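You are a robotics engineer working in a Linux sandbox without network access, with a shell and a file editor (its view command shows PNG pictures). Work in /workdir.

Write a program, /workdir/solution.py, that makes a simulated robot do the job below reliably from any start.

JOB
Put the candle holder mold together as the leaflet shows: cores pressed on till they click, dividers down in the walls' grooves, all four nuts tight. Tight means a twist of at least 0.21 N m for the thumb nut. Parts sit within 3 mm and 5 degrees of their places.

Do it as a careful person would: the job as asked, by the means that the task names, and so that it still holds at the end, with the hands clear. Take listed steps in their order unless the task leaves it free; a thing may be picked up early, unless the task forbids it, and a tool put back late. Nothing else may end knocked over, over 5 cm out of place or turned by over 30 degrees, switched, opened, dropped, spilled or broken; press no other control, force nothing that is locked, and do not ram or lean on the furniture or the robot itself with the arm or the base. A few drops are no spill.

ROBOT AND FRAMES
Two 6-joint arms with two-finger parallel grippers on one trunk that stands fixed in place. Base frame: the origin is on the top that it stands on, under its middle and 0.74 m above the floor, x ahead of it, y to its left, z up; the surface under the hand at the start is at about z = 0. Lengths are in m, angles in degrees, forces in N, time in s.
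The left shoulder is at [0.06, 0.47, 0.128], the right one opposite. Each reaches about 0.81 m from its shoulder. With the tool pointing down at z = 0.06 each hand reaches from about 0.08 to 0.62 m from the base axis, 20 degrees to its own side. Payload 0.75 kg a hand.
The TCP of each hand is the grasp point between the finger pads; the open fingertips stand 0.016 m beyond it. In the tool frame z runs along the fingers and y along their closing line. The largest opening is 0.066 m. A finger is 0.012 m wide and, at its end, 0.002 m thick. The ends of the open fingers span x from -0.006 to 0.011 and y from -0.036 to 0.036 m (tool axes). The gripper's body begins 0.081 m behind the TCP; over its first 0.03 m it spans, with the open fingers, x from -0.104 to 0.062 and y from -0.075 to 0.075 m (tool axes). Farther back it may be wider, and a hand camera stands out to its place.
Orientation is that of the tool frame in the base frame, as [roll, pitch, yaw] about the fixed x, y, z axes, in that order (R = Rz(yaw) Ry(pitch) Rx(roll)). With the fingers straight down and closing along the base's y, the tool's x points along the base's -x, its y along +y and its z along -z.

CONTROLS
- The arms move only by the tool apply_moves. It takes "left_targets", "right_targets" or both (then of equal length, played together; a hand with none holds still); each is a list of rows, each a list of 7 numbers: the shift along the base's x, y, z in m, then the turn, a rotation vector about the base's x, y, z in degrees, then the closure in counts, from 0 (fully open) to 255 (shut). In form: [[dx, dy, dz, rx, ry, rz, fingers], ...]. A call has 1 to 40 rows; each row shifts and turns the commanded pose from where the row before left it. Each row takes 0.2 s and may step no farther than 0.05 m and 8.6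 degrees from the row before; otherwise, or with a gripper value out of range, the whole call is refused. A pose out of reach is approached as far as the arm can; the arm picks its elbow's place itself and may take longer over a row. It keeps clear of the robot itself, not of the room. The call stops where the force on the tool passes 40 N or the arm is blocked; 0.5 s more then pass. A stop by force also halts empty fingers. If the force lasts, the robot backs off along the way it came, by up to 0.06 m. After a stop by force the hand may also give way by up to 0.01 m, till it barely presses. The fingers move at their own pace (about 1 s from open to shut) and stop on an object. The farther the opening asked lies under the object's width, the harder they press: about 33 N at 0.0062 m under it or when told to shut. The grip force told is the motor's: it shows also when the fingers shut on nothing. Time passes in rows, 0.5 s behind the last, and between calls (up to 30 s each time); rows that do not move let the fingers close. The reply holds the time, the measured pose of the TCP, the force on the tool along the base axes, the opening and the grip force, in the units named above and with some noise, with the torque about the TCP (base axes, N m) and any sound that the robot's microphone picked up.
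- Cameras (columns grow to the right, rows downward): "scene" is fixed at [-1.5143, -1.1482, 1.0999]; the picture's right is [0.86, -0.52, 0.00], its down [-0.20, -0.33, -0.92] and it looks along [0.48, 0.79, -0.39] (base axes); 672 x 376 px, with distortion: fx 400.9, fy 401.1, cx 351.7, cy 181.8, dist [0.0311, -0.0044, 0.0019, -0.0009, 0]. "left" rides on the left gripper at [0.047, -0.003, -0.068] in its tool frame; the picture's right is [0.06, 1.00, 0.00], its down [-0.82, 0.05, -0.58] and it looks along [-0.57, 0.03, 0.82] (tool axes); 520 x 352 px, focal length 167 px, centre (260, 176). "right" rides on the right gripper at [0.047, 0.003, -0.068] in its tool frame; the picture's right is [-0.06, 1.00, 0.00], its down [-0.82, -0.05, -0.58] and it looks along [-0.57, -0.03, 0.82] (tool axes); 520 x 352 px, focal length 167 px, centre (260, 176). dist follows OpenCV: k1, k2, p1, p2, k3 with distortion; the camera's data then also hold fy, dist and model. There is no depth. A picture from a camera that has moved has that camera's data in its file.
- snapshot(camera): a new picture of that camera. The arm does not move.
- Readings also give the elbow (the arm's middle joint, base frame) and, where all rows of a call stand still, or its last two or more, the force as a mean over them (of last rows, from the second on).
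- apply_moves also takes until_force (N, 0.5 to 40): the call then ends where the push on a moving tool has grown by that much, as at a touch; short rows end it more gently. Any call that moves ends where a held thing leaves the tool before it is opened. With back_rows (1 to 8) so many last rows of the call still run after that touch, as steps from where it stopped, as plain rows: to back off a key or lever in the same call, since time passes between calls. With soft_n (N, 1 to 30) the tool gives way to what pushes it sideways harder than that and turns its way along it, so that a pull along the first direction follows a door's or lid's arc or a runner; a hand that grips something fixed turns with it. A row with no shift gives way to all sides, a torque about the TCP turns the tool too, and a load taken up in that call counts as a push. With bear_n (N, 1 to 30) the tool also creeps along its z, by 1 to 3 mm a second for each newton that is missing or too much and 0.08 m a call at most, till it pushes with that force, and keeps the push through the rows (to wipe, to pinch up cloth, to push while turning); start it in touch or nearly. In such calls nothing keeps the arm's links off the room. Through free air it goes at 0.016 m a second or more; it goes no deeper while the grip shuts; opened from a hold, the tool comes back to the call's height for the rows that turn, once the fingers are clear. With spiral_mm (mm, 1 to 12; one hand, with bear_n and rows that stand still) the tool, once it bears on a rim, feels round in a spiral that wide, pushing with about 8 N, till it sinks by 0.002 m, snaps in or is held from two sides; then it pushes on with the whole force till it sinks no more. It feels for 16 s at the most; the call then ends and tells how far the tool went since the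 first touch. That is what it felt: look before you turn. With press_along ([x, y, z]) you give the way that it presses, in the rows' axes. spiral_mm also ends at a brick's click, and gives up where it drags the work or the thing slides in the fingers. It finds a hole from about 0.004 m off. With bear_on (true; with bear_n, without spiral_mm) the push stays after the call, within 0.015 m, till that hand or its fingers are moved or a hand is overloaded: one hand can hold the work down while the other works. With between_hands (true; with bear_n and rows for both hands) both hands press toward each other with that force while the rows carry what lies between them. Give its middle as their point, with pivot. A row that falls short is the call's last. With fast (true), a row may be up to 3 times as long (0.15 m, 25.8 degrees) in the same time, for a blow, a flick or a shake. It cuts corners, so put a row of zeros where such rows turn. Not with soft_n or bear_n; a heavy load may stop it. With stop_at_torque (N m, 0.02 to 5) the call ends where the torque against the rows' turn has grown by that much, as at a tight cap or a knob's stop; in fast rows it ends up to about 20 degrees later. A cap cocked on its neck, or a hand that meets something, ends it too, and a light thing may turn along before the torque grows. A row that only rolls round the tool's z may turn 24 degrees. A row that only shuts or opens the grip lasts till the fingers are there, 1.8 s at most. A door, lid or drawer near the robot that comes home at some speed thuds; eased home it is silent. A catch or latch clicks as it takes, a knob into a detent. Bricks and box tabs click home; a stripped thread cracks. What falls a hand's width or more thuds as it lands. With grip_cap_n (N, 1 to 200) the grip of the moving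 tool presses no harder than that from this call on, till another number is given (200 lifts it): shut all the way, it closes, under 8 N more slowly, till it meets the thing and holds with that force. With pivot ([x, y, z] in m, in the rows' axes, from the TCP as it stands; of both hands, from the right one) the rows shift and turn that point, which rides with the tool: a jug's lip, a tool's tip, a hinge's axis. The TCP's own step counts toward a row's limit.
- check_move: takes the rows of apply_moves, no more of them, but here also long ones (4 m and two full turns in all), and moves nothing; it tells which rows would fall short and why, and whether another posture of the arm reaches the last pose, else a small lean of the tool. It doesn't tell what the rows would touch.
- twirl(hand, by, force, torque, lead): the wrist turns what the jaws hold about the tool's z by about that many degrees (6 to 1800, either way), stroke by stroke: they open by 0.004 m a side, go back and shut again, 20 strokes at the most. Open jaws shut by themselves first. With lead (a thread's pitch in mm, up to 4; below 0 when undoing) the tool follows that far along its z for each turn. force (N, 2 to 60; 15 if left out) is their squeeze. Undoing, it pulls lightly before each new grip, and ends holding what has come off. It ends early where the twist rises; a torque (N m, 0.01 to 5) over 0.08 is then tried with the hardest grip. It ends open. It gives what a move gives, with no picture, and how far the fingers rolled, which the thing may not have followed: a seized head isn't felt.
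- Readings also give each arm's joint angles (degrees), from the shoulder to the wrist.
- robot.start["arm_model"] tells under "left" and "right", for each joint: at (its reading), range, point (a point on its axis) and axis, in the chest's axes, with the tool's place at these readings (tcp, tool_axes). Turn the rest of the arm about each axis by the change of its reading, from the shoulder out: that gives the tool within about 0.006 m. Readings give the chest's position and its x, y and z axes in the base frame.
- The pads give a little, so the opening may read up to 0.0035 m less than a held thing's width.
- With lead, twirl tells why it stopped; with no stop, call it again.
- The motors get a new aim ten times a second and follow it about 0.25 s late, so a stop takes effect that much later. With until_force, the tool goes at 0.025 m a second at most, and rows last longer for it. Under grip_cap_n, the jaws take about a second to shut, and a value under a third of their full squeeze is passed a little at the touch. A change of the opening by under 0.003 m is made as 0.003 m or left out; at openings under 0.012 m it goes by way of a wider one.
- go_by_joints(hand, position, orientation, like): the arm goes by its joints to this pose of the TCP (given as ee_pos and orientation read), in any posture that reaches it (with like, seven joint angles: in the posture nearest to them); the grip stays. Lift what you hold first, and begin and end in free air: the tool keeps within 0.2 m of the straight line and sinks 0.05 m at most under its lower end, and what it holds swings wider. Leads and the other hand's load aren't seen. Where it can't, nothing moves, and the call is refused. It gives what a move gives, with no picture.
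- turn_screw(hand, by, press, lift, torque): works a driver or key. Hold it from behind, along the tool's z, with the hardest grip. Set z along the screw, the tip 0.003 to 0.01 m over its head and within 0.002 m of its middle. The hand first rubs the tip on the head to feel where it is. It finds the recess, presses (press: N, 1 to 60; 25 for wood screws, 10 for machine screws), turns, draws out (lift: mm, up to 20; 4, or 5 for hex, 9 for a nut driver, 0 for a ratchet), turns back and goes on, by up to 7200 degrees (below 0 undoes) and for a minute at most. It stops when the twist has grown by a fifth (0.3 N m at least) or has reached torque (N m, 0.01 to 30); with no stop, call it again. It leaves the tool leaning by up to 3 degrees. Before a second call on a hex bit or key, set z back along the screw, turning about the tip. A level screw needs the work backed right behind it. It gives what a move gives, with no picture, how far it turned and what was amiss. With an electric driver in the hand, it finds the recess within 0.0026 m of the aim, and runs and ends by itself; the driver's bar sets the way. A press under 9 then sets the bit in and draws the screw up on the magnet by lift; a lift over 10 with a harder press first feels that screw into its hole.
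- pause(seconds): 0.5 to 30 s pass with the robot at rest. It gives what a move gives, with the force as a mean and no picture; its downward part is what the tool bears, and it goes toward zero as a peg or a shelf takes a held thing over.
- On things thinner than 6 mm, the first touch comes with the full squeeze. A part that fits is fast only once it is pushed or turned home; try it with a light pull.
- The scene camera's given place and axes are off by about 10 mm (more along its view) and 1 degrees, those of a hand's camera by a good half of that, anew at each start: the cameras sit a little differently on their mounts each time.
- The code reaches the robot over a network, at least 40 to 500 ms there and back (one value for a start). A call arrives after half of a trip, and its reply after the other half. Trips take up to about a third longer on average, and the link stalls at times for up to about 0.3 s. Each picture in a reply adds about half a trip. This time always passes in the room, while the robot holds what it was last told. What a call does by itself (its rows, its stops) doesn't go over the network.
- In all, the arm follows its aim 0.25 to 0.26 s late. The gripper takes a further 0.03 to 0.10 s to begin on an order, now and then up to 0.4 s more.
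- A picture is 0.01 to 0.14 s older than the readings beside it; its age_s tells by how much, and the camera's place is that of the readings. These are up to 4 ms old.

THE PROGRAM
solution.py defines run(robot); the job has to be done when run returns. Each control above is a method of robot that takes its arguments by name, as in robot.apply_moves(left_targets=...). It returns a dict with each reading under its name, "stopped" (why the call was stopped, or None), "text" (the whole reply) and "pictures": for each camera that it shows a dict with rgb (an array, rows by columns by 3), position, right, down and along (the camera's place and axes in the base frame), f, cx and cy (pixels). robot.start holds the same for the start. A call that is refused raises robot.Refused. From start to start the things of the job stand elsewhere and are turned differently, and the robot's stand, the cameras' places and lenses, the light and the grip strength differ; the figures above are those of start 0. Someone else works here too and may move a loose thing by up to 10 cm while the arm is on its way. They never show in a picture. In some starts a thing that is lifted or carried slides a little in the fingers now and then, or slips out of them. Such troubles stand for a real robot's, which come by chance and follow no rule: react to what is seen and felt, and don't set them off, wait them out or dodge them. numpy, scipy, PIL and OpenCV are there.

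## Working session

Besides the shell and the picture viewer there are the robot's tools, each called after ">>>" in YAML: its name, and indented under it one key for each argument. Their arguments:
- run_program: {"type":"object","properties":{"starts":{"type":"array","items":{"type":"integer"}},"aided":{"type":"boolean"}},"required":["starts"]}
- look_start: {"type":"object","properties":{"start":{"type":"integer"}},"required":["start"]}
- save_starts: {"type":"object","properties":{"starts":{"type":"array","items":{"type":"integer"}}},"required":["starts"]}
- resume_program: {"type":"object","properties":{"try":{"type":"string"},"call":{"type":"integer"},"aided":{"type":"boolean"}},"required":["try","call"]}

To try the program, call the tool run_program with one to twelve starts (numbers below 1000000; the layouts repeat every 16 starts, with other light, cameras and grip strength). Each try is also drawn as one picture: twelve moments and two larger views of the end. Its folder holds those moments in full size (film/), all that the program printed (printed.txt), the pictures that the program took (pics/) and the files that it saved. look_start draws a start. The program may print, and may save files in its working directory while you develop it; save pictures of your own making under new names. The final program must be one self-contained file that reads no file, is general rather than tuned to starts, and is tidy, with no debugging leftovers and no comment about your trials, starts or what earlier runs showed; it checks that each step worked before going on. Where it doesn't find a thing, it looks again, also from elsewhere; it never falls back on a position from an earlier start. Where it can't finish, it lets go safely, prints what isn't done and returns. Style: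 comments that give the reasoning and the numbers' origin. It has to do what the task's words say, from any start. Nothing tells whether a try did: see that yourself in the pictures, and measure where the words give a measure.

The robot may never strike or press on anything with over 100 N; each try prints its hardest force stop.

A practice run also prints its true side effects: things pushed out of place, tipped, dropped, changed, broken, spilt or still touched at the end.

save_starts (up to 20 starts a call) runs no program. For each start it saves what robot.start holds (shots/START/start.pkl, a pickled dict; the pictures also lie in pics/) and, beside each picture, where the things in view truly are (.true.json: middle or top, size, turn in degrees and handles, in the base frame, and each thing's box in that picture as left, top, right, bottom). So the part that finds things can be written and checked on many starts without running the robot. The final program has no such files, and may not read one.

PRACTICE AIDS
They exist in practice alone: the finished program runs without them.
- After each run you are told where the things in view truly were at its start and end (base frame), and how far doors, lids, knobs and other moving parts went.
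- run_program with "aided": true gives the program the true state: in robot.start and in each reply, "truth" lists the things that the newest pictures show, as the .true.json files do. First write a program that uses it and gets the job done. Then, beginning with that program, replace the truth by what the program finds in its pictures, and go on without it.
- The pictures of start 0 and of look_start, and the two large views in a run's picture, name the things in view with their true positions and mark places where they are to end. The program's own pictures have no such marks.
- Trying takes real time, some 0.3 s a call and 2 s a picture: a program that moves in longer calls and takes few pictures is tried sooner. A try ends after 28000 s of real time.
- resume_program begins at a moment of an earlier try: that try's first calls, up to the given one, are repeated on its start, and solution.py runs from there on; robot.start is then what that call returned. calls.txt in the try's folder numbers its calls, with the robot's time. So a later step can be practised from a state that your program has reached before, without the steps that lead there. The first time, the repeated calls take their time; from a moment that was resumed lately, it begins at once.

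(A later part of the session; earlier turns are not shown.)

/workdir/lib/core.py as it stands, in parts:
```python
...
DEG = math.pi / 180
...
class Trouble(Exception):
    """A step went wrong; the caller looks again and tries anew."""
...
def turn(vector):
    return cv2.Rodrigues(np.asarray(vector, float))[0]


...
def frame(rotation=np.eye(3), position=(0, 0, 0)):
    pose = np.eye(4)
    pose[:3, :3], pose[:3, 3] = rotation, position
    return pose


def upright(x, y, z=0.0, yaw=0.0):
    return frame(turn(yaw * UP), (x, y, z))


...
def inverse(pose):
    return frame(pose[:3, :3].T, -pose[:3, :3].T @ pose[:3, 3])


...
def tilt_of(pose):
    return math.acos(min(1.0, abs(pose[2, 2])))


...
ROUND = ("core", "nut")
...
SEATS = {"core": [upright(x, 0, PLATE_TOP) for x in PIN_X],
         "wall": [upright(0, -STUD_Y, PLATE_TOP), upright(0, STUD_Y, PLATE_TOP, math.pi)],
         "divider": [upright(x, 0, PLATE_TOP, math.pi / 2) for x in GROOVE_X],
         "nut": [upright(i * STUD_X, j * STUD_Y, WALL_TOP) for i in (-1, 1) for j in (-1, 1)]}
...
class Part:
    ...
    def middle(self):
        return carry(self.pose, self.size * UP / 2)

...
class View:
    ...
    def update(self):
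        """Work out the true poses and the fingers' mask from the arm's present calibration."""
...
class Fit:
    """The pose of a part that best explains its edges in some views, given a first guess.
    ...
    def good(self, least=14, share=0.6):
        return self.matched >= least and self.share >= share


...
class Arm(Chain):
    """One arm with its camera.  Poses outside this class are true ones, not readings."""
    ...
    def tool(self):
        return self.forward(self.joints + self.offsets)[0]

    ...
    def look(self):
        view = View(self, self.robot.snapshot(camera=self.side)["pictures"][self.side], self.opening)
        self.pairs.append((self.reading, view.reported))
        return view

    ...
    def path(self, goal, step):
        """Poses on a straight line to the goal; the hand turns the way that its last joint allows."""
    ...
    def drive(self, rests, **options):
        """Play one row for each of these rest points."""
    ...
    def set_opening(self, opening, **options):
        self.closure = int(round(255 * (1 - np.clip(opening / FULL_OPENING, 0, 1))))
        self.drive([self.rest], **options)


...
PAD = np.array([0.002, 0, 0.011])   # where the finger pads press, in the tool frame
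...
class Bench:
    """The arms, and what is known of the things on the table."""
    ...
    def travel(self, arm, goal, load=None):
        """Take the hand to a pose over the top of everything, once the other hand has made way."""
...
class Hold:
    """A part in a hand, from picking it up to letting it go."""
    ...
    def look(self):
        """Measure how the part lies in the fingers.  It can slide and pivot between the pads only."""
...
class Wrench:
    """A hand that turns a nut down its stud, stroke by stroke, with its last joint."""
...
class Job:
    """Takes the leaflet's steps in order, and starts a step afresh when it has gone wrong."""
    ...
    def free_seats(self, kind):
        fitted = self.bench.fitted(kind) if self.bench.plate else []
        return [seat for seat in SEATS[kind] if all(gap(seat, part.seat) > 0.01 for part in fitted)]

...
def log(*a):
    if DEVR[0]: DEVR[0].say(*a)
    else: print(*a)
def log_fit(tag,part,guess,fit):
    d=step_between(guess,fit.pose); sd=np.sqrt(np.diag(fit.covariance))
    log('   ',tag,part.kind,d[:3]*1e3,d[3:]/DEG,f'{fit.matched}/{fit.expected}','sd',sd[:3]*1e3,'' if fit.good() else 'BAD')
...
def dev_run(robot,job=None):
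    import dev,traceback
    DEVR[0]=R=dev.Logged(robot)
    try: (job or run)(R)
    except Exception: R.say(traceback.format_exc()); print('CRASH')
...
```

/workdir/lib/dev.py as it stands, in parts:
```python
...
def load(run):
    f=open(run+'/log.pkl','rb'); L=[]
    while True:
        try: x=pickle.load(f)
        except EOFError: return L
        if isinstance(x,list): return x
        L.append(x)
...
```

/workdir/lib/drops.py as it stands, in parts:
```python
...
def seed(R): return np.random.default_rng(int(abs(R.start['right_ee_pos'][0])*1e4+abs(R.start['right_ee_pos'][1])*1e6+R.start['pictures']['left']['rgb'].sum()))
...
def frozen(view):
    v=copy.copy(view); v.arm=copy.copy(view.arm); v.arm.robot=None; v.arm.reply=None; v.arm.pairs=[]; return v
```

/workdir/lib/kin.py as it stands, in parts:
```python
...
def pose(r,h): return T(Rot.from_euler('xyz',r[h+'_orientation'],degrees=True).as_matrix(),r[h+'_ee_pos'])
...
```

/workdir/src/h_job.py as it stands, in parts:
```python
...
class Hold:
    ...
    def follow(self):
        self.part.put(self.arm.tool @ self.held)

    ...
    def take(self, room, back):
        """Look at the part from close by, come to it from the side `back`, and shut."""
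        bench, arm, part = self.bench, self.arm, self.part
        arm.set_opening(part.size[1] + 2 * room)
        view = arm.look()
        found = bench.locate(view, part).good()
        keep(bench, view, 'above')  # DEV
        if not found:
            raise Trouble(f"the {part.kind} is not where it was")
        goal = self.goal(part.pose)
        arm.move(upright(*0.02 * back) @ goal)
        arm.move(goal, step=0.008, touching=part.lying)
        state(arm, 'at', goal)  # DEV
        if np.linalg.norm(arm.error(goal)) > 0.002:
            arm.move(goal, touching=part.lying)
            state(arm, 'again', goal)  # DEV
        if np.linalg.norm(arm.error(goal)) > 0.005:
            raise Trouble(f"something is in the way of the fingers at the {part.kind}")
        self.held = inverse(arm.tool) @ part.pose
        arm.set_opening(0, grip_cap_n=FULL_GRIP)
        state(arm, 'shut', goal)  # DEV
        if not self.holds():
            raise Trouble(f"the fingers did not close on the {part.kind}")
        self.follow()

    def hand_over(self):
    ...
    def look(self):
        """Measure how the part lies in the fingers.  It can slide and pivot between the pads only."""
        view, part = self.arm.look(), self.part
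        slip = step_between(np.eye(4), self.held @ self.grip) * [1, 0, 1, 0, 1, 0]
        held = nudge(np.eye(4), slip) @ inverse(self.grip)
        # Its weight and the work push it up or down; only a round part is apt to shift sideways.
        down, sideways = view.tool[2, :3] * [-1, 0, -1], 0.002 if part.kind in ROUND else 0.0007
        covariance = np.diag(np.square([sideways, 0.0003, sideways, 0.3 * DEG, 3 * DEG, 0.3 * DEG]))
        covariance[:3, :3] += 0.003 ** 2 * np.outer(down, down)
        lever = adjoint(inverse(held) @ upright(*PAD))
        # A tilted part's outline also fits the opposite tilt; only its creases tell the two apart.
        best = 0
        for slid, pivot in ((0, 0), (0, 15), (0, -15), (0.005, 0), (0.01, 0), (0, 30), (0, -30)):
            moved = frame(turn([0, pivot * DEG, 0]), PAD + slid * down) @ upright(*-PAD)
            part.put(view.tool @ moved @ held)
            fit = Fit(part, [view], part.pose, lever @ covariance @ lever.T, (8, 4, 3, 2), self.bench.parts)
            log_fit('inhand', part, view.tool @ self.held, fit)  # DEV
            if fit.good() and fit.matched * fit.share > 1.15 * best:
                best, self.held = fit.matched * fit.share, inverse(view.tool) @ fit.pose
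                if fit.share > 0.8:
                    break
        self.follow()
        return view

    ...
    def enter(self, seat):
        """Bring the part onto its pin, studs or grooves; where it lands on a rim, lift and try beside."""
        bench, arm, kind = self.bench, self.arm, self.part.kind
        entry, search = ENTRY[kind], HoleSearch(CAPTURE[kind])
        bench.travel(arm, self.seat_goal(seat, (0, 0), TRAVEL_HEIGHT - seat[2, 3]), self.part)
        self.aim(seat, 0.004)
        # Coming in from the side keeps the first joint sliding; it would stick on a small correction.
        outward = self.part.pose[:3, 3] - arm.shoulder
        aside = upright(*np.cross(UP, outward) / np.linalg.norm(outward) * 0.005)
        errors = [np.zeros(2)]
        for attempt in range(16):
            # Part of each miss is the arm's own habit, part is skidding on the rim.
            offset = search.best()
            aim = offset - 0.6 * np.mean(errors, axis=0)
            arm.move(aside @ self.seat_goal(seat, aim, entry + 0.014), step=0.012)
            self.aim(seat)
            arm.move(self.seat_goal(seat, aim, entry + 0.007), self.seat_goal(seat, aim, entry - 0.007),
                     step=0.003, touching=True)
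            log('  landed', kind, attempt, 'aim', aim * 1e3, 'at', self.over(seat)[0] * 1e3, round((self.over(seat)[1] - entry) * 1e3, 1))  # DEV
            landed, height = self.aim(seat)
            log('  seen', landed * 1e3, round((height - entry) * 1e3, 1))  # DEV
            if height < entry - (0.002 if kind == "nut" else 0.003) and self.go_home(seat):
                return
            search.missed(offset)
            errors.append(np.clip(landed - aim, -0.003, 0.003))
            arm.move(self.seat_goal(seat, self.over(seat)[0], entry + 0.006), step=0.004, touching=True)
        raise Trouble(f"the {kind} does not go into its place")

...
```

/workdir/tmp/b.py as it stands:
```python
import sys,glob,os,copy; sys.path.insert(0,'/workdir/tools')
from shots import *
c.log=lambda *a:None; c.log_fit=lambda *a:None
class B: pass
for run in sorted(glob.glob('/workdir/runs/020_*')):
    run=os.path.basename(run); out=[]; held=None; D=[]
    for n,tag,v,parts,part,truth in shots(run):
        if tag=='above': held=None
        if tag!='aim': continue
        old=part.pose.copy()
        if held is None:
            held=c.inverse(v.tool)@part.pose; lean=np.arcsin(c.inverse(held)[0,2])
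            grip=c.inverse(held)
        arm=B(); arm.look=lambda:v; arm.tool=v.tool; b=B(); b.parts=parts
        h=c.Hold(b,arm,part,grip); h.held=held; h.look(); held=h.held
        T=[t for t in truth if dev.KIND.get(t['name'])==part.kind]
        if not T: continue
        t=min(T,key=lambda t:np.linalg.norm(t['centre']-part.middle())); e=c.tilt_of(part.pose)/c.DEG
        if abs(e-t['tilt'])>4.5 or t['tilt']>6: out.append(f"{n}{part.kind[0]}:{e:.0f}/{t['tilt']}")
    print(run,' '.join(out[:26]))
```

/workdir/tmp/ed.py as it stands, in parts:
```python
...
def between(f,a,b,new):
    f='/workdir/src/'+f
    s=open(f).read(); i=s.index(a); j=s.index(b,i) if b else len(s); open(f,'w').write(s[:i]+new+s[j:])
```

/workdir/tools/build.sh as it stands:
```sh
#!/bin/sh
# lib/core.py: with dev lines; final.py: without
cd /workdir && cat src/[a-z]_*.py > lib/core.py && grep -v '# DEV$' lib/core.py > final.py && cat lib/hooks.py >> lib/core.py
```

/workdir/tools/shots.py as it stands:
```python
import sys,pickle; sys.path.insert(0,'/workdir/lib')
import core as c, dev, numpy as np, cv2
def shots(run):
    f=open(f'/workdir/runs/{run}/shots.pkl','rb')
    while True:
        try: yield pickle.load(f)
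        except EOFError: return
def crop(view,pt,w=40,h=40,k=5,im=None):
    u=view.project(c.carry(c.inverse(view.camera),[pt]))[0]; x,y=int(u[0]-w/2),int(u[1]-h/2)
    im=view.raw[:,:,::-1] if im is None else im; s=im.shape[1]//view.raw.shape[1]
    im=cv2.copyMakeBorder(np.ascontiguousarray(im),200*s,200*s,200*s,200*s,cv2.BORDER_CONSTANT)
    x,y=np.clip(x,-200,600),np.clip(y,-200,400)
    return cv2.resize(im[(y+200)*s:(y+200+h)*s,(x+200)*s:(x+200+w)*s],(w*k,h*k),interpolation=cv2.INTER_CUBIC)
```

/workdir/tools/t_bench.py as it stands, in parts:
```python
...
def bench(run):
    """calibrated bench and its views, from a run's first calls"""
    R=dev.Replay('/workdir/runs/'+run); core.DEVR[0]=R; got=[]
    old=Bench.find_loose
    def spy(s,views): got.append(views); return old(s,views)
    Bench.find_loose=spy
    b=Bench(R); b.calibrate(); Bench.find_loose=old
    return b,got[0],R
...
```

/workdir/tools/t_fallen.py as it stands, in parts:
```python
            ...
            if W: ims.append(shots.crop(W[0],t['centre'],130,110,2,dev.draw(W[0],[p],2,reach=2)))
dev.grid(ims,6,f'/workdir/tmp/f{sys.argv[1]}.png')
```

```bash
cd /workdir && cat > tmp/e.py <<'EOF'
import sys; sys.path.insert(0,'/workdir/tmp'); from ed import *
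f='h_job.py'
between(f,"        # A tilted part's outline also",'        self.follow()\n        return view','''
        def fit_from(slid, pivot):
            guess = view.tool @ frame(turn([0, pivot * DEG, 0]), PAD + slid * down) @ upright(*-PAD) @ held
            return Fit(part, [view], guess, lever @ covariance @ lever.T, (8, 4, 3, 2), self.bench.parts)
        fit = fit_from(0, 0)
        if not fit.good():
            fit = max((fit_from(slid, pivot) for slid in (0, 0.005, 0.01) for pivot in (0, -15, 15)),
                      key=lambda fit: fit.matched * fit.share)
        log_fit('inhand', part, view.tool @ self.held, fit)  # DEV
        if fit.good():
            self.held = inverse(view.tool) @ fit.pose
''')
sub(f,'for attempt in range(16):','for attempt in range(10):')
EOF
python3 tmp/e.py && sh tools/build.sh && python3 tmp/b.py
```

```text
020_start0 78c:7/0 80c:8/1 82c:8/0 214d:1/6 226d:2/12 229d:3/11 231d:1/8 234d:1/8 236d:1/6 239d:0/6 241d:0/6 244d:1/6 246d:1/8 249d:0/7 251d:2/10 254d:1/8 256d:1/7 259d:1/7 261d:1/8 264d:1/7 266d:0/7 268d:1/6 270d:10/5
020_start34 
020_start35 
020_start38 63c:2/13 66c:15/22 68c:24/26 71c:27/28 73c:26/27 76c:28/28 78c:27/27 81c:29/29 83c:27/27 86c:28/28 88c:28/28 91c:29/29 93c:27/28 96c:29/29 98c:27/27 101c:29/29 103c:30/23 106c:32/25 108c:31/24 111c:33/26 113c:33/26 116c:35/28 118c:35/28 121c:37/30 123c:36/29 126c:38/31
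020_start42 
020_start43 100c:7/0 102c:8/0 203d:1/6
020_start44 
020_start49 
020_start53 194d:4/8 536n:0/5 664n:6/0
020_start55 
020_start56 
020_start57 60c:8/0 62c:2/7 101c:0/6
```

```bash
cd /workdir && cat > tmp/e.py <<'EOF'
import sys; sys.path.insert(0,'/workdir/tmp'); from ed import *
f='h_job.py'
between(f,"        # Its weight and the work push it up",'        covariance[:3, :3] += 0.003','''        # Its weight and the work push it up or down.  A round part is more apt to shift sideways,
        # and a long one to pivot.
        down = view.tool[2, :3] * [-1, 0, -1]
        shift, swing = (0.002, 1.5 * DEG) if part.kind in ROUND else (0.0007, 3 * DEG)
        covariance = np.diag(np.square([shift, 0.0003, shift, 0.3 * DEG, swing, 0.3 * DEG]))
''')
EOF
python3 tmp/e.py && sh tools/build.sh && python3 tmp/b.py
```

```text
020_start0 78c:9/0 80c:8/1 82c:8/0 214d:1/6 226d:2/12 229d:3/11 231d:1/8 234d:1/8 236d:1/6 239d:0/6 241d:0/6 244d:1/6 246d:1/8 249d:0/7 251d:2/10 254d:1/8 256d:1/7 259d:1/7 261d:1/8 264d:1/7 266d:0/7 268d:1/6 270d:10/5
020_start34 
020_start35 
020_start38 63c:2/13 66c:13/22 68c:19/26 71c:22/28 73c:24/27 76c:26/28 78c:26/27 81c:28/29 83c:27/27 86c:28/28 88c:27/28 91c:29/29 93c:27/28 96c:28/29 98c:27/27 101c:28/29 103c:23/23 106c:24/25 108c:23/24 111c:25/26 113c:26/26 116c:27/28 118c:28/28 121c:29/30 123c:28/29 126c:30/31
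020_start42 
020_start43 203d:1/6
020_start44 
020_start49 
020_start53 194d:4/8
020_start55 
020_start56 
020_start57 62c:6/7 99c:7/0 101c:1/6
```

```bash
cd /workdir && cat > tmp/c.py <<'EOF'
import sys,glob,os,copy; sys.path.insert(0,'/workdir/tools')
from shots import *
c.log=lambda *a:None; c.log_fit=lambda *a:None
class B: pass
F=c.Fit; L=[]
class Spy(F):
    def __init__(s,*a): F.__init__(s,*a); L.append(f'{s.matched}/{s.expected}@{c.tilt_of(s.pose)/c.DEG:.0f}')
c.Fit=Spy
for run in sorted(glob.glob('/workdir/runs/020_*')):
    run=os.path.basename(run); held=None
    for n,tag,v,parts,part,truth in shots(run):
        if tag=='above': held=None
        if tag!='aim': continue
        if held is None:
            held=c.inverse(v.tool)@part.pose; grip=c.inverse(held)
        arm=B(); arm.look=lambda:v; arm.tool=v.tool; b=B(); b.parts=parts; L.clear()
        h=c.Hold(b,arm,part,grip); h.held=held; h.look(); held=h.held
        T=[t for t in truth if dev.KIND.get(t['name'])==part.kind]
        if not T: continue
        t=min(T,key=lambda t:np.linalg.norm(t['centre']-part.middle()))
        if len(L)>1: print(run,n,part.kind,t['tilt'],*L[1:])
EOF
python3 tmp/c.py
```

```text
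020_start0 78 core 0 23/39@0 22/34@15 25/39@9 23/39@0 22/34@15 26/39@9 23/39@0 21/32@16 20/44@12
020_start0 270 divider 5 22/39@1 12/27@13 22/29@10 22/38@1 12/30@13 15/30@15 12/19@2 12/29@13 14/28@16
```

```bash
cd /workdir && cat > tmp/e.py <<'EOF'
import sys; sys.path.insert(0,'/workdir/tmp'); from ed import *
f='h_job.py'
between(f,"        fit = fit_from(0, 0)",'        self.follow()\n        return view','''        fit, share = fit_from(0, 0), 0.6
        if not fit.good(share=share):
            # It may have slid or pivoted far, but to believe that takes a better match.
            fits = [fit_from(slid, pivot) for slid in (0, 0.005, 0.01) for pivot in (0, -15, 15)]
            fit, share = max(fits, key=lambda fit: fit.matched * fit.share), 0.7
        log_fit('inhand', part, view.tool @ self.held, fit)  # DEV
        if fit.good(share=share):
            self.held = inverse(view.tool) @ fit.pose
''')
EOF
python3 tmp/e.py && sh tools/build.sh && python3 tmp/b.py | cut -c1-150; sed -E 's/ +/ /g' runs/020_start55/log.txt | awk -F'[][]' '$2>=216 && $2<=330' | grep -vE "est-truth|loose" | cut -c1-150 | head -60
```

```text
020_start0 214d:1/6 226d:2/12 229d:3/11 231d:1/8 234d:1/8 236d:1/6 239d:0/6 241d:0/6 244d:1/6 246d:1/8 249d:0/7 251d:2/10 254d:1/8 256d:1/7 259d:1/7 2
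020_start34 
020_start35 
020_start38 63c:2/13 66c:13/22 68c:19/26 71c:22/28 73c:24/27 76c:26/28 78c:26/27 81c:28/29 83c:27/27 86c:28/28 88c:27/28 91c:29/29 93c:27/28 96c:28/29
020_start42 
020_start43 203d:1/6
020_start44 
020_start49 
020_start53 194d:4/8
020_start55 
020_start56 
020_start57 62c:6/7 99c:7/0 101c:1/6
[216] locate divider [-1.09 0.22 0.59] [-0. 0.02 0.34] 64/64 sd [0.12 0.12 0.31] 
[218] at right tcp [ 310.55 -249.78 47.07] err [-0.26 -0.62 -1.47] F [-0.7 -0.3 -0.4] op 23.8 t 497.6
[219] shut right tcp [ 310.84 -250.08 47.16] err [-0.56 -0.33 -1.56] F [0. 0. 0.3] op 5.0 t 499.1
[220] < apply_moves stopped in row 10 (right hand): the held thing left the tool; the commanded pose is now the measured one ['stopped in row 10 (righ
[220] TROUBLE the right arm stopped: stopped in row 10 (right hand): the held thing left the tool; the commanded pose is now the measured one
[249] find_mold [(3211, 3605), (27, 504), (3203, 3591), (791, 2789), (1074, 3375), (3191, 3532)] [366.12 -33.61]
[259] fallen divider (True, array([ 313.32, -255.76, 21.72]), 1, -96)
[259] plan divider right direct 5.3 from [ 351.96 -253.44] to [34.5 0. ] lean -10
[263] locate divider [-0.45 0.27 0.58] [-0. -0.03 -0.25] 55/56 sd [0.14 0.12 0.32] 
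[265] at right tcp [ 351.11 -257.83 45.04] err [1.13 0.99 0.55] F [ 0.2 0.2 -0.2] op 23.8 t 629.7
[266] shut right tcp [ 347.87 -256.69 44.81] err [ 4.37 -0.15 0.78] F [-2.8 -1.1 0.1] op 5.0 t 631.2
[269] inhand divider [-0.13 -1.18 0.16] [-0.16 0.16 -0.09] 40/44 sd [0.23 0.18 0.29] 
[269] locate plate [-0.8 0.32 0.49] [ 0.58 -0.08 -0.02] 382/430 sd [0.05 0.06 0.08] 
[269] locate plate [-0.02 -0.56 0.3 ] [ 0.04 -0.14 0.01] 204/208 sd [0.06 0.09 0.09] 
[271] inhand divider [-0.27 -0.16 0.25] [-0.2 0.13 0.04] 38/45 sd [0.2 0.21 0.26] 
[271] locate plate [0.42 0.23 0.2 ] [ 0.3 -0.14 -0. ] 313/350 sd [0.04 0.07 0.06] 
[271] locate plate [-0.11 -0.28 0.01] [ 0.05 -0.13 -0.01] 188/189 sd [0.05 0.08 0.07] 
[272] landed divider 0 aim [0. 0.] at [-0.59 -0.27] -4.9
[273] inhand divider [-0.8 -0.07 0.82] [-0.08 1.08 -0.02] 42/44 sd [0.16 0.17 0.24] 
[273] locate plate [-0. 0.22 0.64] [ 0.36 -0.01 -0.03] 252/309 sd [0.05 0.06 0.06] 
[273] locate plate [ 0.07 -0.4 0.33] [-0.02 -0.04 0.02] 119/120 sd [0.07 0.14 0.11] 
[273] seen [-1.27 -0.19] -3.7
[275] inhand divider [-0.55 0.09 1.08] [0.1 0.68 0.03] 40/40 sd [0.41 0.2 0.43] 
[275] locate plate [-0.15 0.63 0.87] [ 0.33 0.07 -0.01] 170/230 sd [0.06 0.08 0.07] 
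[275] locate plate [ 0.49 -0.37 0.19] [-0.01 0.02 0. ] 99/100 sd [0.08 0.14 0.16] 
[275] sunk 19.9 [-1.75 0.34] [-0.8 -1.7 -0.9]
[277] inhand divider [-0.34 -0.05 -0.3 ] [-0.03 0.79 -0.1 ] 36/39 sd [0.79 0.21 0.77] 
[277] locate plate [-0.38 0.34 0.63] [ 0.32 0.17 -0.03] 152/208 sd [0.04 0.08 0.06] 
[277] locate plate [ 0.21 -0.22 0.33] [0.12 0.05 0.01] 97/100 sd [0.05 0.11 0.11] 
[277] sunk 3.5 [-1.88 -1.14] [-0.6 -0.6 0.5]
[282] locate plate [-0.01 0.31 0.6 ] [ 0.6 -0. 0.04] 294/348 sd [0.05 0.07 0.07] 
[282] check divider [-2.22 0.06 1.64] [-0.22 1.98 0.05] 57/58 sd [0.9 0.9 0.97] 
[286] locate divider [0.03 0.38 1.56] [ 1.24 -0.28 -0.14] 60/64 sd [0.08 0.08 0.59] 
[288] at right tcp [ 312.67 -274.49 36.81] err [-0.91 -0.09 -1.29] F [ 0.3 0.1 -1. ] op 57.8 t 686.6
[289] shut right tcp [ 312.67 -274.59 36.8 ] err [-0.91 0.01 -1.29] F [ 0.7 -0.7 0.3] op 38.9 t 688.6
[289] plan divider right handover 0.009
[291] inhand divider [-0.36 0.97 -0.73] [ 0.08 -0.37 -0.04] 46/51 sd [0.1 0.06 0.35] 
[294] locate divider [ 3.35 2.68 -1.52] [ 0.93 -1.27 1.49] 61/72 sd [0.4 0.22 0.4 ] 
[296] at left tcp [278.1 11.71 216.82] err [-0.71 -0.15 -0.34] F [ 0.5 -0.9 0.7] op 29.7 t 708.3
[297] shut left tcp [277.61 12.02 216.32] err [-0.22 -0.46 0.16] F [ 0.5 -0.3 0.6] op 5.0 t 709.7
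[302] inhand divider [-0.28 -0.01 2.01] [-0.23 -0.01 0.08] 19/22 sd [1.06 0.23 0.93] 
[304] down left tcp [260.55 15.18 37.75] err [-0.82 -0.92 0.64] F [0. 0.5 4.1] op 5.0 t 733.1
[308] locate divider [-0.91 -0.01 0.36] [ 0.06 -0.02 0.2 ] 58/66 sd [0.6 0.12 0.65] 
[308] plan divider left direct 1.3 from [260.29 1.52] to [103.5 0. ] lean 0
[311] locate divider [-0.47 -0.14 1.2 ] [ 0.05 -0.07 0. ] 58/66 sd [0.16 0.12 0.34] 
[313] at left tcp [260.75 -1.78 39.86] err [-0.62 1.82 0.34] F [-0.3 -0.2 0.2] op 23.8 t 748.5
[314] shut left tcp [260.75 -1.79 39.86] err [-0.62 1.82 0.34] F [ 0.1 -1.4 -0.8] op 5.0 t 750.0
[316] inhand divider [ 0.57 0.56 -1.48] [ 0.04 -0.25 -0.08] 40/43 sd [0.12 0.19 0.23] 
[316] locate plate [0.83 0.31 0.14] [0.25 0.24 0.02] 355/368 sd [0.07 0.06 0.1 ] 
[316] locate plate [ 0.38 -0.4 0.29] [-0.12 0.03 0.03] 178/182 sd [0.1 0.1 0.12] 
[318] inhand divider [ 0.04 -0.03 0.36] [ 0.04 -0.1 0.07] 36/43 sd [0.12 0.19 0.25] 
[318] locate plate [-0.72 0.44 0.02] [ 0.19 0.33 -0.03] 255/282 sd [0.07 0.06 0.09] 
[318] locate plate [ 0.45 -0.25 0.09] [-0.02 0.05 0.03] 96/109 sd [0.1 0.14 0.14] 
[319] landed divider 0 aim [0. 0.] at [ 0.32 -0.16] -6.2
[320] inhand divider [ 0.12 -0.04 -0.38] [-0.1 -0.11 -0.04] 31/36 sd [0.35 0.22 0.39] 
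[320] locate plate [-0.41 0.25 0.2 ] [ 0.24 0.25 -0.08] 209/226 sd [0.06 0.06 0.09] 
[320] locate plate [ 0.21 -0.28 0.09] [-0.01 0.06 0.02] 79/79 sd [0.08 0.15 0.15] 
[320] seen [ 0.3 -0.01] -6.5
[322] inhand divider [-0.43 -0.08 0.16] [0.02 0.58 0.05] 32/37 sd [0.53 0.22 0.55] 
[322] locate plate [-0.31 0.29 0.2 ] [ 0.17 0.3 -0.01] 141/168 sd [0.06 0.06 0.1 ] 
```

```bash
cd /workdir && cat > lib/slip.py <<'EOF'
"""practice only: let go of parts at random rows of their carry, to test the recovery"""
import core, pickle, copy
from core import *
from drops import seed, frozen
def job_with(chance,rows=(5,45),limit=2,wrench=False,until=None):
    def job(R):
        rng=seed(R); J=Job(R); count={}; travel=Bench.travel
        def slipping(b,arm,goal,load=None):
            if load is None or load.lying or J.setbacks or count.get(load.kind,0)>=(limit+(load.kind=='nut')) or rng.random()>chance.get(load.kind,0): return travel(b,arm,goal,load)
            count[load.kind]=count.get(load.kind,0)+1; drive=arm.drive
            def cut(rests,**kw):
                del arm.drive
                k=int(rng.integers(rows[0],max(rows[0]+1,min(rows[1],len(rests)-2)))); drive(rests[:k]); J.hold.follow()
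                log('SLIP',load.kind,k,'of',len(rests),(load.pose[:3,3]*1e3).round())
                arm.set_opening(load.size[1]+.008); arm.drive([arm.rest]*3); arm.set_opening(0); raise Trouble('slipped')
            if b.busy is not arm: return travel(b,arm,goal,load)
            arm.drive=cut
            travel(b,arm,goal,load)
        Bench.travel=slipping
        if not wrench: Wrench.tighten=lambda w: setattr(w.nut,'tight',True)
        stock=Bench.take_stock; look=Arm.look; V=[]; T={}
        def spy(a):
            v=look(a); V.append(frozen(v)); T.update({(t['name'],tuple(t['centre'])):t for t in R.truth}); return v
        def take_stock(b):
            V.clear(); T.clear(); Arm.look=spy; n=R.n
            arms=b.arms; b.arms=[]; busy,b.busy=b.busy,None; before=copy.deepcopy(b); b.arms=arms; b.busy=busy
            try: stock(b)
            finally:
                Arm.look=look; pickle.dump((before,list(V),list(T.values())),open(f'stock{n:04d}.pkl','wb'))
                import dev
                for t in T.values():
                    k=dev.KIND.get(t['name'])
                    if k and k!='plate' and (t['tilt']>4 or not any(p.kind==k and p.floor is not None and np.linalg.norm(p.middle()-t['centre'])<.016 for p in b.parts)): log('TRUE',k,t['centre'],'tilt',t['tilt'],'yaw',t['yaw'])
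        Bench.take_stock=take_stock
        if until: J.to_do=lambda:[k for k in list(SEATS)[:until] if J.free_seats(k)]
        J.run()
    return job
EOF
cat > solution.py <<'EOF'
import sys; sys.path.insert(0,'/workdir/lib')
import core, slip
def run(robot): core.dev_run(robot,slip.job_with(dict(core=.5,wall=.6,divider=.45,nut=.7)))
EOF
cat > tools/rec.sh <<'EOF'
#!/bin/sh
# what happened after each slip
for r in "$@"; do echo "== $r: $(cat $r/printed.txt | tail -1 | cut -c1-150)"; grep -E "SLIP|TROUBLE|TRUE|fallen |handover|Trace|Error|heard" $r/log.txt | grep -vE "heard: snap|TROUBLE slipped" | sed -E 's/ +/ /g; s/array//; s/^\[([0-9]+)\]/\1/; s/< apply_moves None//' | cut -c1-110 | awk '/SLIP/{printf "\n"} {printf "%s | ",$0} END{print ""}'; done
EOF
```

```text
(no output)
```

>>> run_program:
  starts: [60,61,62,63,64,65,66,67]
  aided: true

```text
start 60: the program ran to its end; ended at 819 s after 359 calls; force stops 0; side effects: none; picture: runs/021_start60/film.png
truly, at the start (base frame, m): mold base plate middle [0.28, 0.026, 0.038], turned -90.0 degrees; grooved mold wall middle [0.267, 0.247, 0.02], turned 168.0 degrees; grooved mold wall middle [0.345, 0.398, 0.02], turned -175.0 degrees; mold divider middle [0.221, -0.205, 0.026], turned -90.0 degrees; mold divider middle [0.257, -0.205, 0.026], turned -90.0 degrees; mold divider middle [0.293, -0.205, 0.026], turned -90.0 degrees; mold divider middle [0.329, -0.205, 0.026], turned -90.0 degrees; round mold core middle [0.387, 0.156, 0.009], turned -87.0 degrees; round mold core middle [0.406, -0.129, 0.009], turned -30.0 degrees; round mold core middle [0.391, -0.053, 0.009], turned 69.0 degrees; thumb nut middle [0.165, 0.017, 0.007], turned 116.0 degrees; thumb nut middle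 [0.406, -0.202, 0.007], turned -109.0 degrees; thumb nut middle [0.178, -0.327, 0.007], turned -112.0 degrees; thumb nut middle [0.299, -0.314, 0.007], turned 23.0 degrees; large mixing cup middle [0.57, -0.44, 0.054], turned 131.0 degrees; leaflet middle [0.566, 0.079, 0.133], turned -92.0 degrees
truly, at the end (base frame, m): mold base plate middle [0.28, 0.026, 0.038], turned -90.0 degrees; grooved mold wall middle [0.267, 0.247, 0.02], turned 168.0 degrees; grooved mold wall middle [0.345, 0.398, 0.02], turned -175.0 degrees; mold divider middle [0.221, -0.205, 0.026], turned -90.0 degrees; mold divider middle [0.257, -0.205, 0.026], turned -90.0 degrees; mold divider middle [0.293, -0.205, 0.026], turned -90.0 degrees; mold divider middle [0.329, -0.205, 0.026], turned -90.0 degrees; round mold core middle [0.256, 0.082, 0.037], turned -62.0 degrees; round mold core middle [0.28, 0.026, 0.026], turned 35.0 degrees; round mold core middle [0.281, -0.043, 0.026], turned 82.0 degrees; thumb nut middle [0.165, 0.017, 0.007], turned 116.0 degrees; thumb nut middle [0.406, -0.202, 0.007], turned -109.0 degrees; thumb nut middle [0.178, -0.327, 0.007], turned -112.0 degrees; thumb nut middle [0.299, -0.314, 0.007], turned 23.0 degrees; poured mosaic piece middle [0.21, 0.504, 0.008], turned -120.0 degrees; poured mosaic piece middle [0.316, 0.506, 0.008], turned -75.0 degrees
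Not done: 1 core(s) not fitted, 2 wall(s) not fitted, 4 divider(s) not fitted, 4 nut(s) not fitted.  Last trouble: no core is in sight that a hand could bring to its place.

start 61: the program ran to its end; ended at 2569 s after 869 calls; force stops 0; side effects: none; picture: runs/021_start61/film.png
truly, at the start (base frame, m): mold base plate middle [0.229, -0.04, 0.038], turned -136.0 degrees; grooved mold wall middle [0.283, 0.155, 0.02], turned 0.0 degrees; grooved mold wall middle [0.291, 0.277, 0.02], turned -170.0 degrees; mold divider middle [0.271, -0.255, 0.026], turned -90.0 degrees; mold divider middle [0.307, -0.255, 0.026], turned -90.0 degrees; mold divider middle [0.343, -0.255, 0.026], turned -90.0 degrees; mold divider middle [0.379, -0.255, 0.026], turned -90.0 degrees; round mold core middle [0.418, 0.364, 0.009], turned 5.0 degrees; round mold core middle [0.487, -0.129, 0.009], turned -101.0 degrees; round mold core middle [0.47, 0.022, 0.009], turned -107.0 degrees; thumb nut middle [0.495, -0.232, 0.007], turned 122.0 degrees; thumb nut middle [0.427, -0.267, 0.007], turned -125.0 degrees; thumb nut middle [0.251, -0.395, 0.007], turned -71.0 degrees; thumb nut middle [0.506, -0.297, 0.007], turned 148.0 degrees; poured mosaic piece middle [0.366, 0.456, 0.008], turned -75.0 degrees; poured mosaic piece middle [0.463, 0.456, 0.008], turned -140.0 degrees
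truly, at the end (base frame, m): mold base plate middle [0.229, -0.04, 0.038], turned -136.0 degrees; grooved mold wall middle [0.283, 0.155, 0.02], turned 0.0 degrees; grooved mold wall middle [0.291, 0.277, 0.02], turned -170.0 degrees; mold divider middle [0.271, -0.255, 0.026], turned -90.0 degrees; mold divider middle [0.307, -0.255, 0.026], turned -90.0 degrees; mold divider middle [0.343, -0.255, 0.026], turned -90.0 degrees; mold divider middle [0.379, -0.255, 0.026], turned -90.0 degrees; round mold core middle [0.278, 0.008, 0.026], turned -11.0 degrees; round mold core middle [0.487, -0.129, 0.009], turned -101.0 degrees; round mold core middle [0.179, -0.088, 0.026], turned 132.0 degrees; thumb nut middle [0.495, -0.232, 0.007], turned 122.0 degrees; thumb nut middle [0.427, -0.267, 0.007], turned -125.0 degrees; thumb nut middle [0.251, -0.395, 0.007], turned -71.0 degrees; thumb nut middle [0.506, -0.297, 0.007], turned 148.0 degrees; poured mosaic piece middle [0.366, 0.456, 0.008], turned -75.0 degrees; poured mosaic piece middle [0.463, 0.456, 0.008], turned -140.0 degrees
Not done: 1 core(s) not fitted, 2 wall(s) not fitted, 4 divider(s) not fitted, 4 nut(s) not fitted.  Last trouble: no core is in sight that a hand could bring to its place.

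start 62: the program ran to its end; ended at 2014 s after 991 calls; force stops 0; side effects: none; picture: runs/021_start62/film.png
truly, at the start (base frame, m): mold base plate middle [0.247, 0.062, 0.038], turned -22.0 degrees; grooved mold wall middle [0.357, 0.208, 0.02], turned -178.0 degrees; grooved mold wall middle [0.478, 0.332, 0.02], turned -12.0 degrees; mold divider middle [0.271, -0.255, 0.026], turned -90.0 degrees; mold divider middle [0.307, -0.255, 0.026], turned -90.0 degrees; mold divider middle [0.343, -0.255, 0.026], turned -90.0 degrees; mold divider middle [0.379, -0.255, 0.026], turned -90.0 degrees; round mold core middle [0.307, -0.152, 0.009], turned 72.0 degrees; round mold core middle [0.454, -0.034, 0.009], turned 52.0 degrees; round mold core middle [0.375, -0.133, 0.009], turned -174.0 degrees; thumb nut middle [0.493, -0.31, 0.007], turned 152.0 degrees; thumb nut middle [0.368, -0.356, 0.007], turned -26.0 degrees; thumb nut middle [0.158, -0.199, 0.007], turned 105.0 degrees; thumb nut middle [0.231, -0.119, 0.007], turned -169.0 degrees; leaflet middle [0.643, -0.007, 0.133], turned -89.0 degrees
truly, at the end (base frame, m): mold base plate middle [0.246, 0.061, 0.038], turned -22.0 degrees; grooved mold wall middle [0.262, 0.101, 0.037], turned 158.0 degrees; grooved mold wall middle [0.23, 0.021, 0.037], turned -22.0 degrees; mold divider middle [0.343, 0.022, 0.037], turned -112.0 degrees; mold divider middle [0.279, 0.049, 0.037], turned -112.0 degrees; mold divider middle [0.214, 0.073, 0.037], turned -112.0 degrees; mold divider middle [0.15, 0.1, 0.037], turned -112.0 degrees; round mold core middle [0.246, 0.061, 0.026], turned -71.0 degrees; round mold core middle [0.182, 0.086, 0.026], turned 84.0 degrees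; round mold core middle [0.31, 0.035, 0.026], turned -46.0 degrees; thumb nut middle [0.377, 0.055, 0.071], turned 82.0 degrees; thumb nut middle [0.346, -0.024, 0.071], turned 113.0 degrees; thumb nut middle [0.115, 0.066, 0.071], turned 2.0 degrees; thumb nut middle [0.146, 0.146, 0.064], turned 114.0 degrees; poured mosaic piece middle [0.26, 0.454, 0.008], turned -120.0 degrees; poured mosaic piece middle [0.366, 0.456, 0.008], turned -75.0 degrees
Not done: 1 nut(s) not fitted.  Last trouble: the nut has not stayed in its place.

start 63: the program ran to its end; ended at 532 s after 272 calls; force stops 0; side effects: none; picture: runs/021_start63/film.png
truly, at the start (base frame, m): mold base plate middle [0.34, 0.03, 0.038], turned -90.0 degrees; grooved mold wall middle [0.276, 0.254, 0.02], turned 165.0 degrees; grooved mold wall middle [0.514, 0.36, 0.02], turned -7.0 degrees; mold divider middle [0.271, -0.205, 0.026], turned -90.0 degrees; mold divider middle [0.307, -0.205, 0.026], turned -90.0 degrees; mold divider middle [0.343, -0.205, 0.026], turned -90.0 degrees; mold divider middle [0.379, -0.205, 0.026], turned -90.0 degrees; round mold core middle [0.467, -0.05, 0.009], turned 86.0 degrees; round mold core middle [0.454, 0.138, 0.009], turned -52.0 degrees; round mold core middle [0.22, 0.068, 0.009], turned -146.0 degrees; thumb nut middle [0.102, -0.126, 0.007], turned 128.0 degrees; thumb nut middle [0.55, -0.258, 0.007], turned 38.0 degrees; thumb nut middle [0.305, -0.374, 0.007], turned 97.0 degrees; thumb nut middle [0.208, -0.102, 0.007], turned -100.0 degrees; large mixing cup middle [0.62, -0.44, 0.054], turned 131.0 degrees; leaflet middle [0.615, 0.082, 0.133], turned -90.0 degrees
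truly, at the end (base frame, m): mold base plate middle [0.339, 0.031, 0.038], turned -90.0 degrees; grooved mold wall middle [0.276, 0.254, 0.02], turned 165.0 degrees; grooved mold wall middle [0.514, 0.36, 0.02], turned -7.0 degrees; mold divider middle [0.271, -0.205, 0.026], turned -90.0 degrees; mold divider middle [0.307, -0.205, 0.026], turned -90.0 degrees; mold divider middle [0.343, -0.205, 0.026], turned -90.0 degrees; round mold core middle [0.272, -0.14, 0.02], turned -14.0 degrees; round mold core middle [0.339, 0.031, 0.026], turned -41.0 degrees; round mold core middle [0.34, 0.1, 0.026], turned -144.0 degrees; thumb nut middle [0.102, -0.126, 0.007], turned 128.0 degrees; thumb nut middle [0.55, -0.258, 0.007], turned 38.0 degrees; thumb nut middle [0.305, -0.374, 0.007], turned 97.0 degrees; thumb nut middle [0.208, -0.102, 0.007], turned -100.0 degrees; poured mosaic piece middle [0.26, 0.504, 0.008], turned -120.0 degrees; poured mosaic piece middle [0.366, 0.506, 0.008], turned -75.0 degrees; poured mosaic piece middle [0.26, 0.605, 0.008], turned -20.0 degrees
Not done: 1 core(s) not fitted, 2 wall(s) not fitted, 4 divider(s) not fitted, 4 nut(s) not fitted.  Last trouble: no core is in sight that a hand could bring to its place.

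start 64: the program ran to its end; ended at 1553 s after 815 calls; force stops 0; side effects: none; picture: runs/021_start64/film.png
truly, at the start (base frame, m): mold base plate middle [0.207, -0.013, 0.038], turned 108.0 degrees; grooved mold wall middle [0.295, 0.182, 0.02], turned -177.0 degrees; grooved mold wall middle [0.304, 0.31, 0.02], turned -5.0 degrees; mold divider middle [0.271, -0.255, 0.026], turned -90.0 degrees; mold divider middle [0.307, -0.255, 0.026], turned -90.0 degrees; mold divider middle [0.343, -0.255, 0.026], turned -90.0 degrees; mold divider middle [0.379, -0.255, 0.026], turned -90.0 degrees; round mold core middle [0.41, -0.001, 0.009], turned -30.0 degrees; round mold core middle [0.44, -0.092, 0.009], turned -66.0 degrees; round mold core middle [0.451, -0.343, 0.009], turned 169.0 degrees; thumb nut middle [0.422, -0.172, 0.007], turned -160.0 degrees; thumb nut middle [0.55, -0.283, 0.007], turned 177.0 degrees; thumb nut middle [0.487, -0.197, 0.007], turned 72.0 degrees; thumb nut middle [0.363, -0.325, 0.007], turned 110.0 degrees; large mixing cup middle [0.62, -0.49, 0.054], turned 131.0 degrees; leaflet middle [0.634, -0.02, 0.133], turned -90.0 degrees
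truly, at the end (base frame, m): mold base plate middle [0.207, -0.013, 0.038], turned 108.0 degrees; grooved mold wall middle [0.295, 0.182, 0.02], turned -177.0 degrees; grooved mold wall middle [0.304, 0.31, 0.02], turned -5.0 degrees; mold divider middle [0.271, -0.255, 0.026], turned -90.0 degrees; mold divider middle [0.307, -0.255, 0.026], turned -90.0 degrees; mold divider middle [0.343, -0.255, 0.026], turned -90.0 degrees; mold divider middle [0.379, -0.255, 0.026], turned -90.0 degrees; round mold core middle [0.228, -0.079, 0.026], turned 168.0 degrees; round mold core middle [0.207, -0.013, 0.026], turned -47.0 degrees; round mold core middle [0.368, -0.066, 0.009], turned 4.0 degrees; thumb nut middle [0.55, -0.283, 0.007], turned 177.0 degrees; thumb nut middle [0.487, -0.197, 0.007], turned 72.0 degrees; thumb nut middle [0.363, -0.325, 0.007], turned 110.0 degrees; poured mosaic piece middle [0.26, 0.454, 0.008], turned -120.0 degrees; poured mosaic piece middle [0.366, 0.456, 0.008], turned -75.0 degrees; poured mosaic piece middle [0.26, 0.555, 0.008], turned -20.0 degrees
Not done: 1 core(s) not fitted, 2 wall(s) not fitted, 4 divider(s) not fitted, 4 nut(s) not fitted.  Last trouble: the core does not go into its place.

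start 65: the program ran to its end; ended at 2121 s after 797 calls; force stops 0; side effects: none; picture: runs/021_start65/film.png
truly, at the start (base frame, m): mold base plate middle [0.287, -0.069, 0.038], turned -87.0 degrees; grooved mold wall middle [0.205, 0.147, 0.02], turned -180.0 degrees; grooved mold wall middle [0.387, 0.281, 0.02], turned 174.0 degrees; mold divider middle [0.221, -0.305, 0.026], turned -90.0 degrees; mold divider middle [0.257, -0.305, 0.026], turned -90.0 degrees; mold divider middle [0.293, -0.305, 0.026], turned -90.0 degrees; mold divider middle [0.329, -0.305, 0.026], turned -90.0 degrees; round mold core middle [0.397, 0.072, 0.009], turned 11.0 degrees; round mold core middle [0.41, -0.193, 0.009], turned 99.0 degrees; round mold core middle [0.131, -0.225, 0.009], turned -131.0 degrees; thumb nut middle [0.498, -0.378, 0.007], turned -177.0 degrees; thumb nut middle [0.39, -0.479, 0.007], turned 174.0 degrees; thumb nut middle [0.331, -0.398, 0.007], turned -61.0 degrees; thumb nut middle [0.11, -0.344, 0.007], turned -104.0 degrees; poured mosaic piece middle [0.412, 0.508, 0.008], turned -55.0 degrees; poured mosaic piece middle [0.413, 0.406, 0.008], turned -140.0 degrees
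truly, at the end (base frame, m): mold base plate middle [0.287, -0.069, 0.038], turned -87.0 degrees; grooved mold wall middle [0.244, -0.071, 0.037], turned -87.0 degrees; grooved mold wall middle [0.33, -0.067, 0.037], turned -87.0 degrees; mold divider middle [0.287, -0.249, 0.003], turned -7.0 degrees; mold divider middle [0.289, -0.104, 0.037], turned -177.0 degrees; mold divider middle [0.28, 0.034, 0.037], turned -177.0 degrees; mold divider middle [0.293, -0.172, 0.037], turned -177.0 degrees; round mold core middle [0.283, 0.0, 0.026], turned -12.0 degrees; round mold core middle [0.29, -0.138, 0.026], turned 122.0 degrees; round mold core middle [0.287, -0.069, 0.026], turned -150.0 degrees; thumb nut middle [0.498, -0.378, 0.007], turned -177.0 degrees; thumb nut middle [0.39, -0.479, 0.007], turned 174.0 degrees; thumb nut middle [0.331, -0.398, 0.007], turned -61.0 degrees; thumb nut middle [0.11, -0.344, 0.007], turned -104.0 degrees; poured mosaic piece middle [0.21, 0.404, 0.008], turned -120.0 degrees; poured mosaic piece middle [0.316, 0.406, 0.008], turned -75.0 degrees
Not done: 1 divider(s) not fitted, 4 nut(s) not fitted.  Last trouble: no divider is in sight that a hand could bring to its place.

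start 66: the program ran to its end; ended at 1489 s after 786 calls; force stops 0; side effects: none; picture: runs/021_start66/film.png
truly, at the start (base frame, m): mold base plate middle [0.189, 0.044, 0.038], turned 80.0 degrees; grooved mold wall middle [0.339, 0.265, 0.02], turned 178.0 degrees; grooved mold wall middle [0.435, 0.343, 0.02], turned -1.0 degrees; mold divider middle [0.221, -0.205, 0.026], turned -90.0 degrees; mold divider middle [0.257, -0.205, 0.026], turned -90.0 degrees; mold divider middle [0.293, -0.205, 0.026], turned -90.0 degrees; mold divider middle [0.329, -0.205, 0.026], turned -90.0 degrees; round mold core middle [0.429, 0.422, 0.009], turned -136.0 degrees; round mold core middle [0.354, -0.067, 0.009], turned 105.0 degrees; round mold core middle [0.343, 0.205, 0.009], turned 74.0 degrees; thumb nut middle [0.42, 0.024, 0.007], turned 124.0 degrees; thumb nut middle [0.2, -0.283, 0.007], turned 71.0 degrees; thumb nut middle [0.444, -0.367, 0.007], turned 90.0 degrees; thumb nut middle [0.14, -0.188, 0.007], turned 177.0 degrees; leaflet middle [0.576, -0.004, 0.133], turned -90.0 degrees; large mixing cup middle [0.62, -0.36, 0.054], turned -86.0 degrees
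truly, at the end (base frame, m): 
Not done: 2 core(s) not fitted, 2 wall(s) not fitted, 4 divider(s) not fitted, 4 nut(s) not fitted.  Last trouble: the core does not go into its place.

start 67: the program ran to its end; ended at 1473 s after 617 calls; force stops 0; side effects: none; picture: runs/021_start67/film.png
truly, at the start (base frame, m): mold base plate middle [0.257, -0.045, 0.038], turned 99.0 degrees; grooved mold wall middle [0.323, 0.15, 0.02], turned 177.0 degrees; grooved mold wall middle [0.233, 0.314, 0.02], turned -149.0 degrees; mold divider middle [0.271, -0.255, 0.026], turned -90.0 degrees; mold divider middle [0.307, -0.255, 0.026], turned -90.0 degrees; mold divider middle [0.343, -0.255, 0.026], turned -90.0 degrees; mold divider middle [0.379, -0.255, 0.026], turned -90.0 degrees; round mold core middle [0.418, -0.04, 0.009], turned 60.0 degrees; round mold core middle [0.441, -0.269, 0.009], turned 36.0 degrees; round mold core middle [0.404, -0.116, 0.009], turned 13.0 degrees; thumb nut middle [0.517, -0.316, 0.007], turned 111.0 degrees; thumb nut middle [0.261, -0.458, 0.007], turned -155.0 degrees; thumb nut middle [0.445, -0.346, 0.007], turned 42.0 degrees; thumb nut middle [0.227, -0.329, 0.007], turned 136.0 degrees; leaflet middle [0.607, -0.04, 0.133], turned -85.0 degrees
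truly, at the end (base frame, m): mold base plate middle [0.257, -0.045, 0.038], turned 99.0 degrees; grooved mold wall middle [0.3, -0.039, 0.037], turned 99.0 degrees; grooved mold wall middle [0.215, -0.053, 0.037], turned -81.0 degrees; mold divider middle [0.267, -0.209, 0.013], turned -173.0 degrees; mold divider middle [0.24, 0.057, 0.037], turned 9.0 degrees; mold divider middle [0.264, -0.079, 0.037], turned -171.0 degrees; mold divider middle [0.273, -0.148, 0.037], turned -171.0 degrees; round mold core middle [0.246, 0.023, 0.026], turned 177.0 degrees; round mold core middle [0.268, -0.113, 0.026], turned 54.0 degrees; round mold core middle [0.257, -0.045, 0.026], turned 32.0 degrees; thumb nut middle [0.517, -0.316, 0.007], turned 111.0 degrees; thumb nut middle [0.261, -0.458, 0.007], turned -155.0 degrees; thumb nut middle [0.445, -0.346, 0.007], turned 42.0 degrees; thumb nut middle [0.227, -0.329, 0.007], turned 136.0 degrees; poured mosaic piece middle [0.26, 0.454, 0.008], turned -120.0 degrees; poured mosaic piece middle [0.366, 0.456, 0.008], turned -75.0 degrees
Not done: 1 divider(s) not fitted, 4 nut(s) not fitted.  Last trouble: no divider is in sight that a hand could bring to its place.
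```

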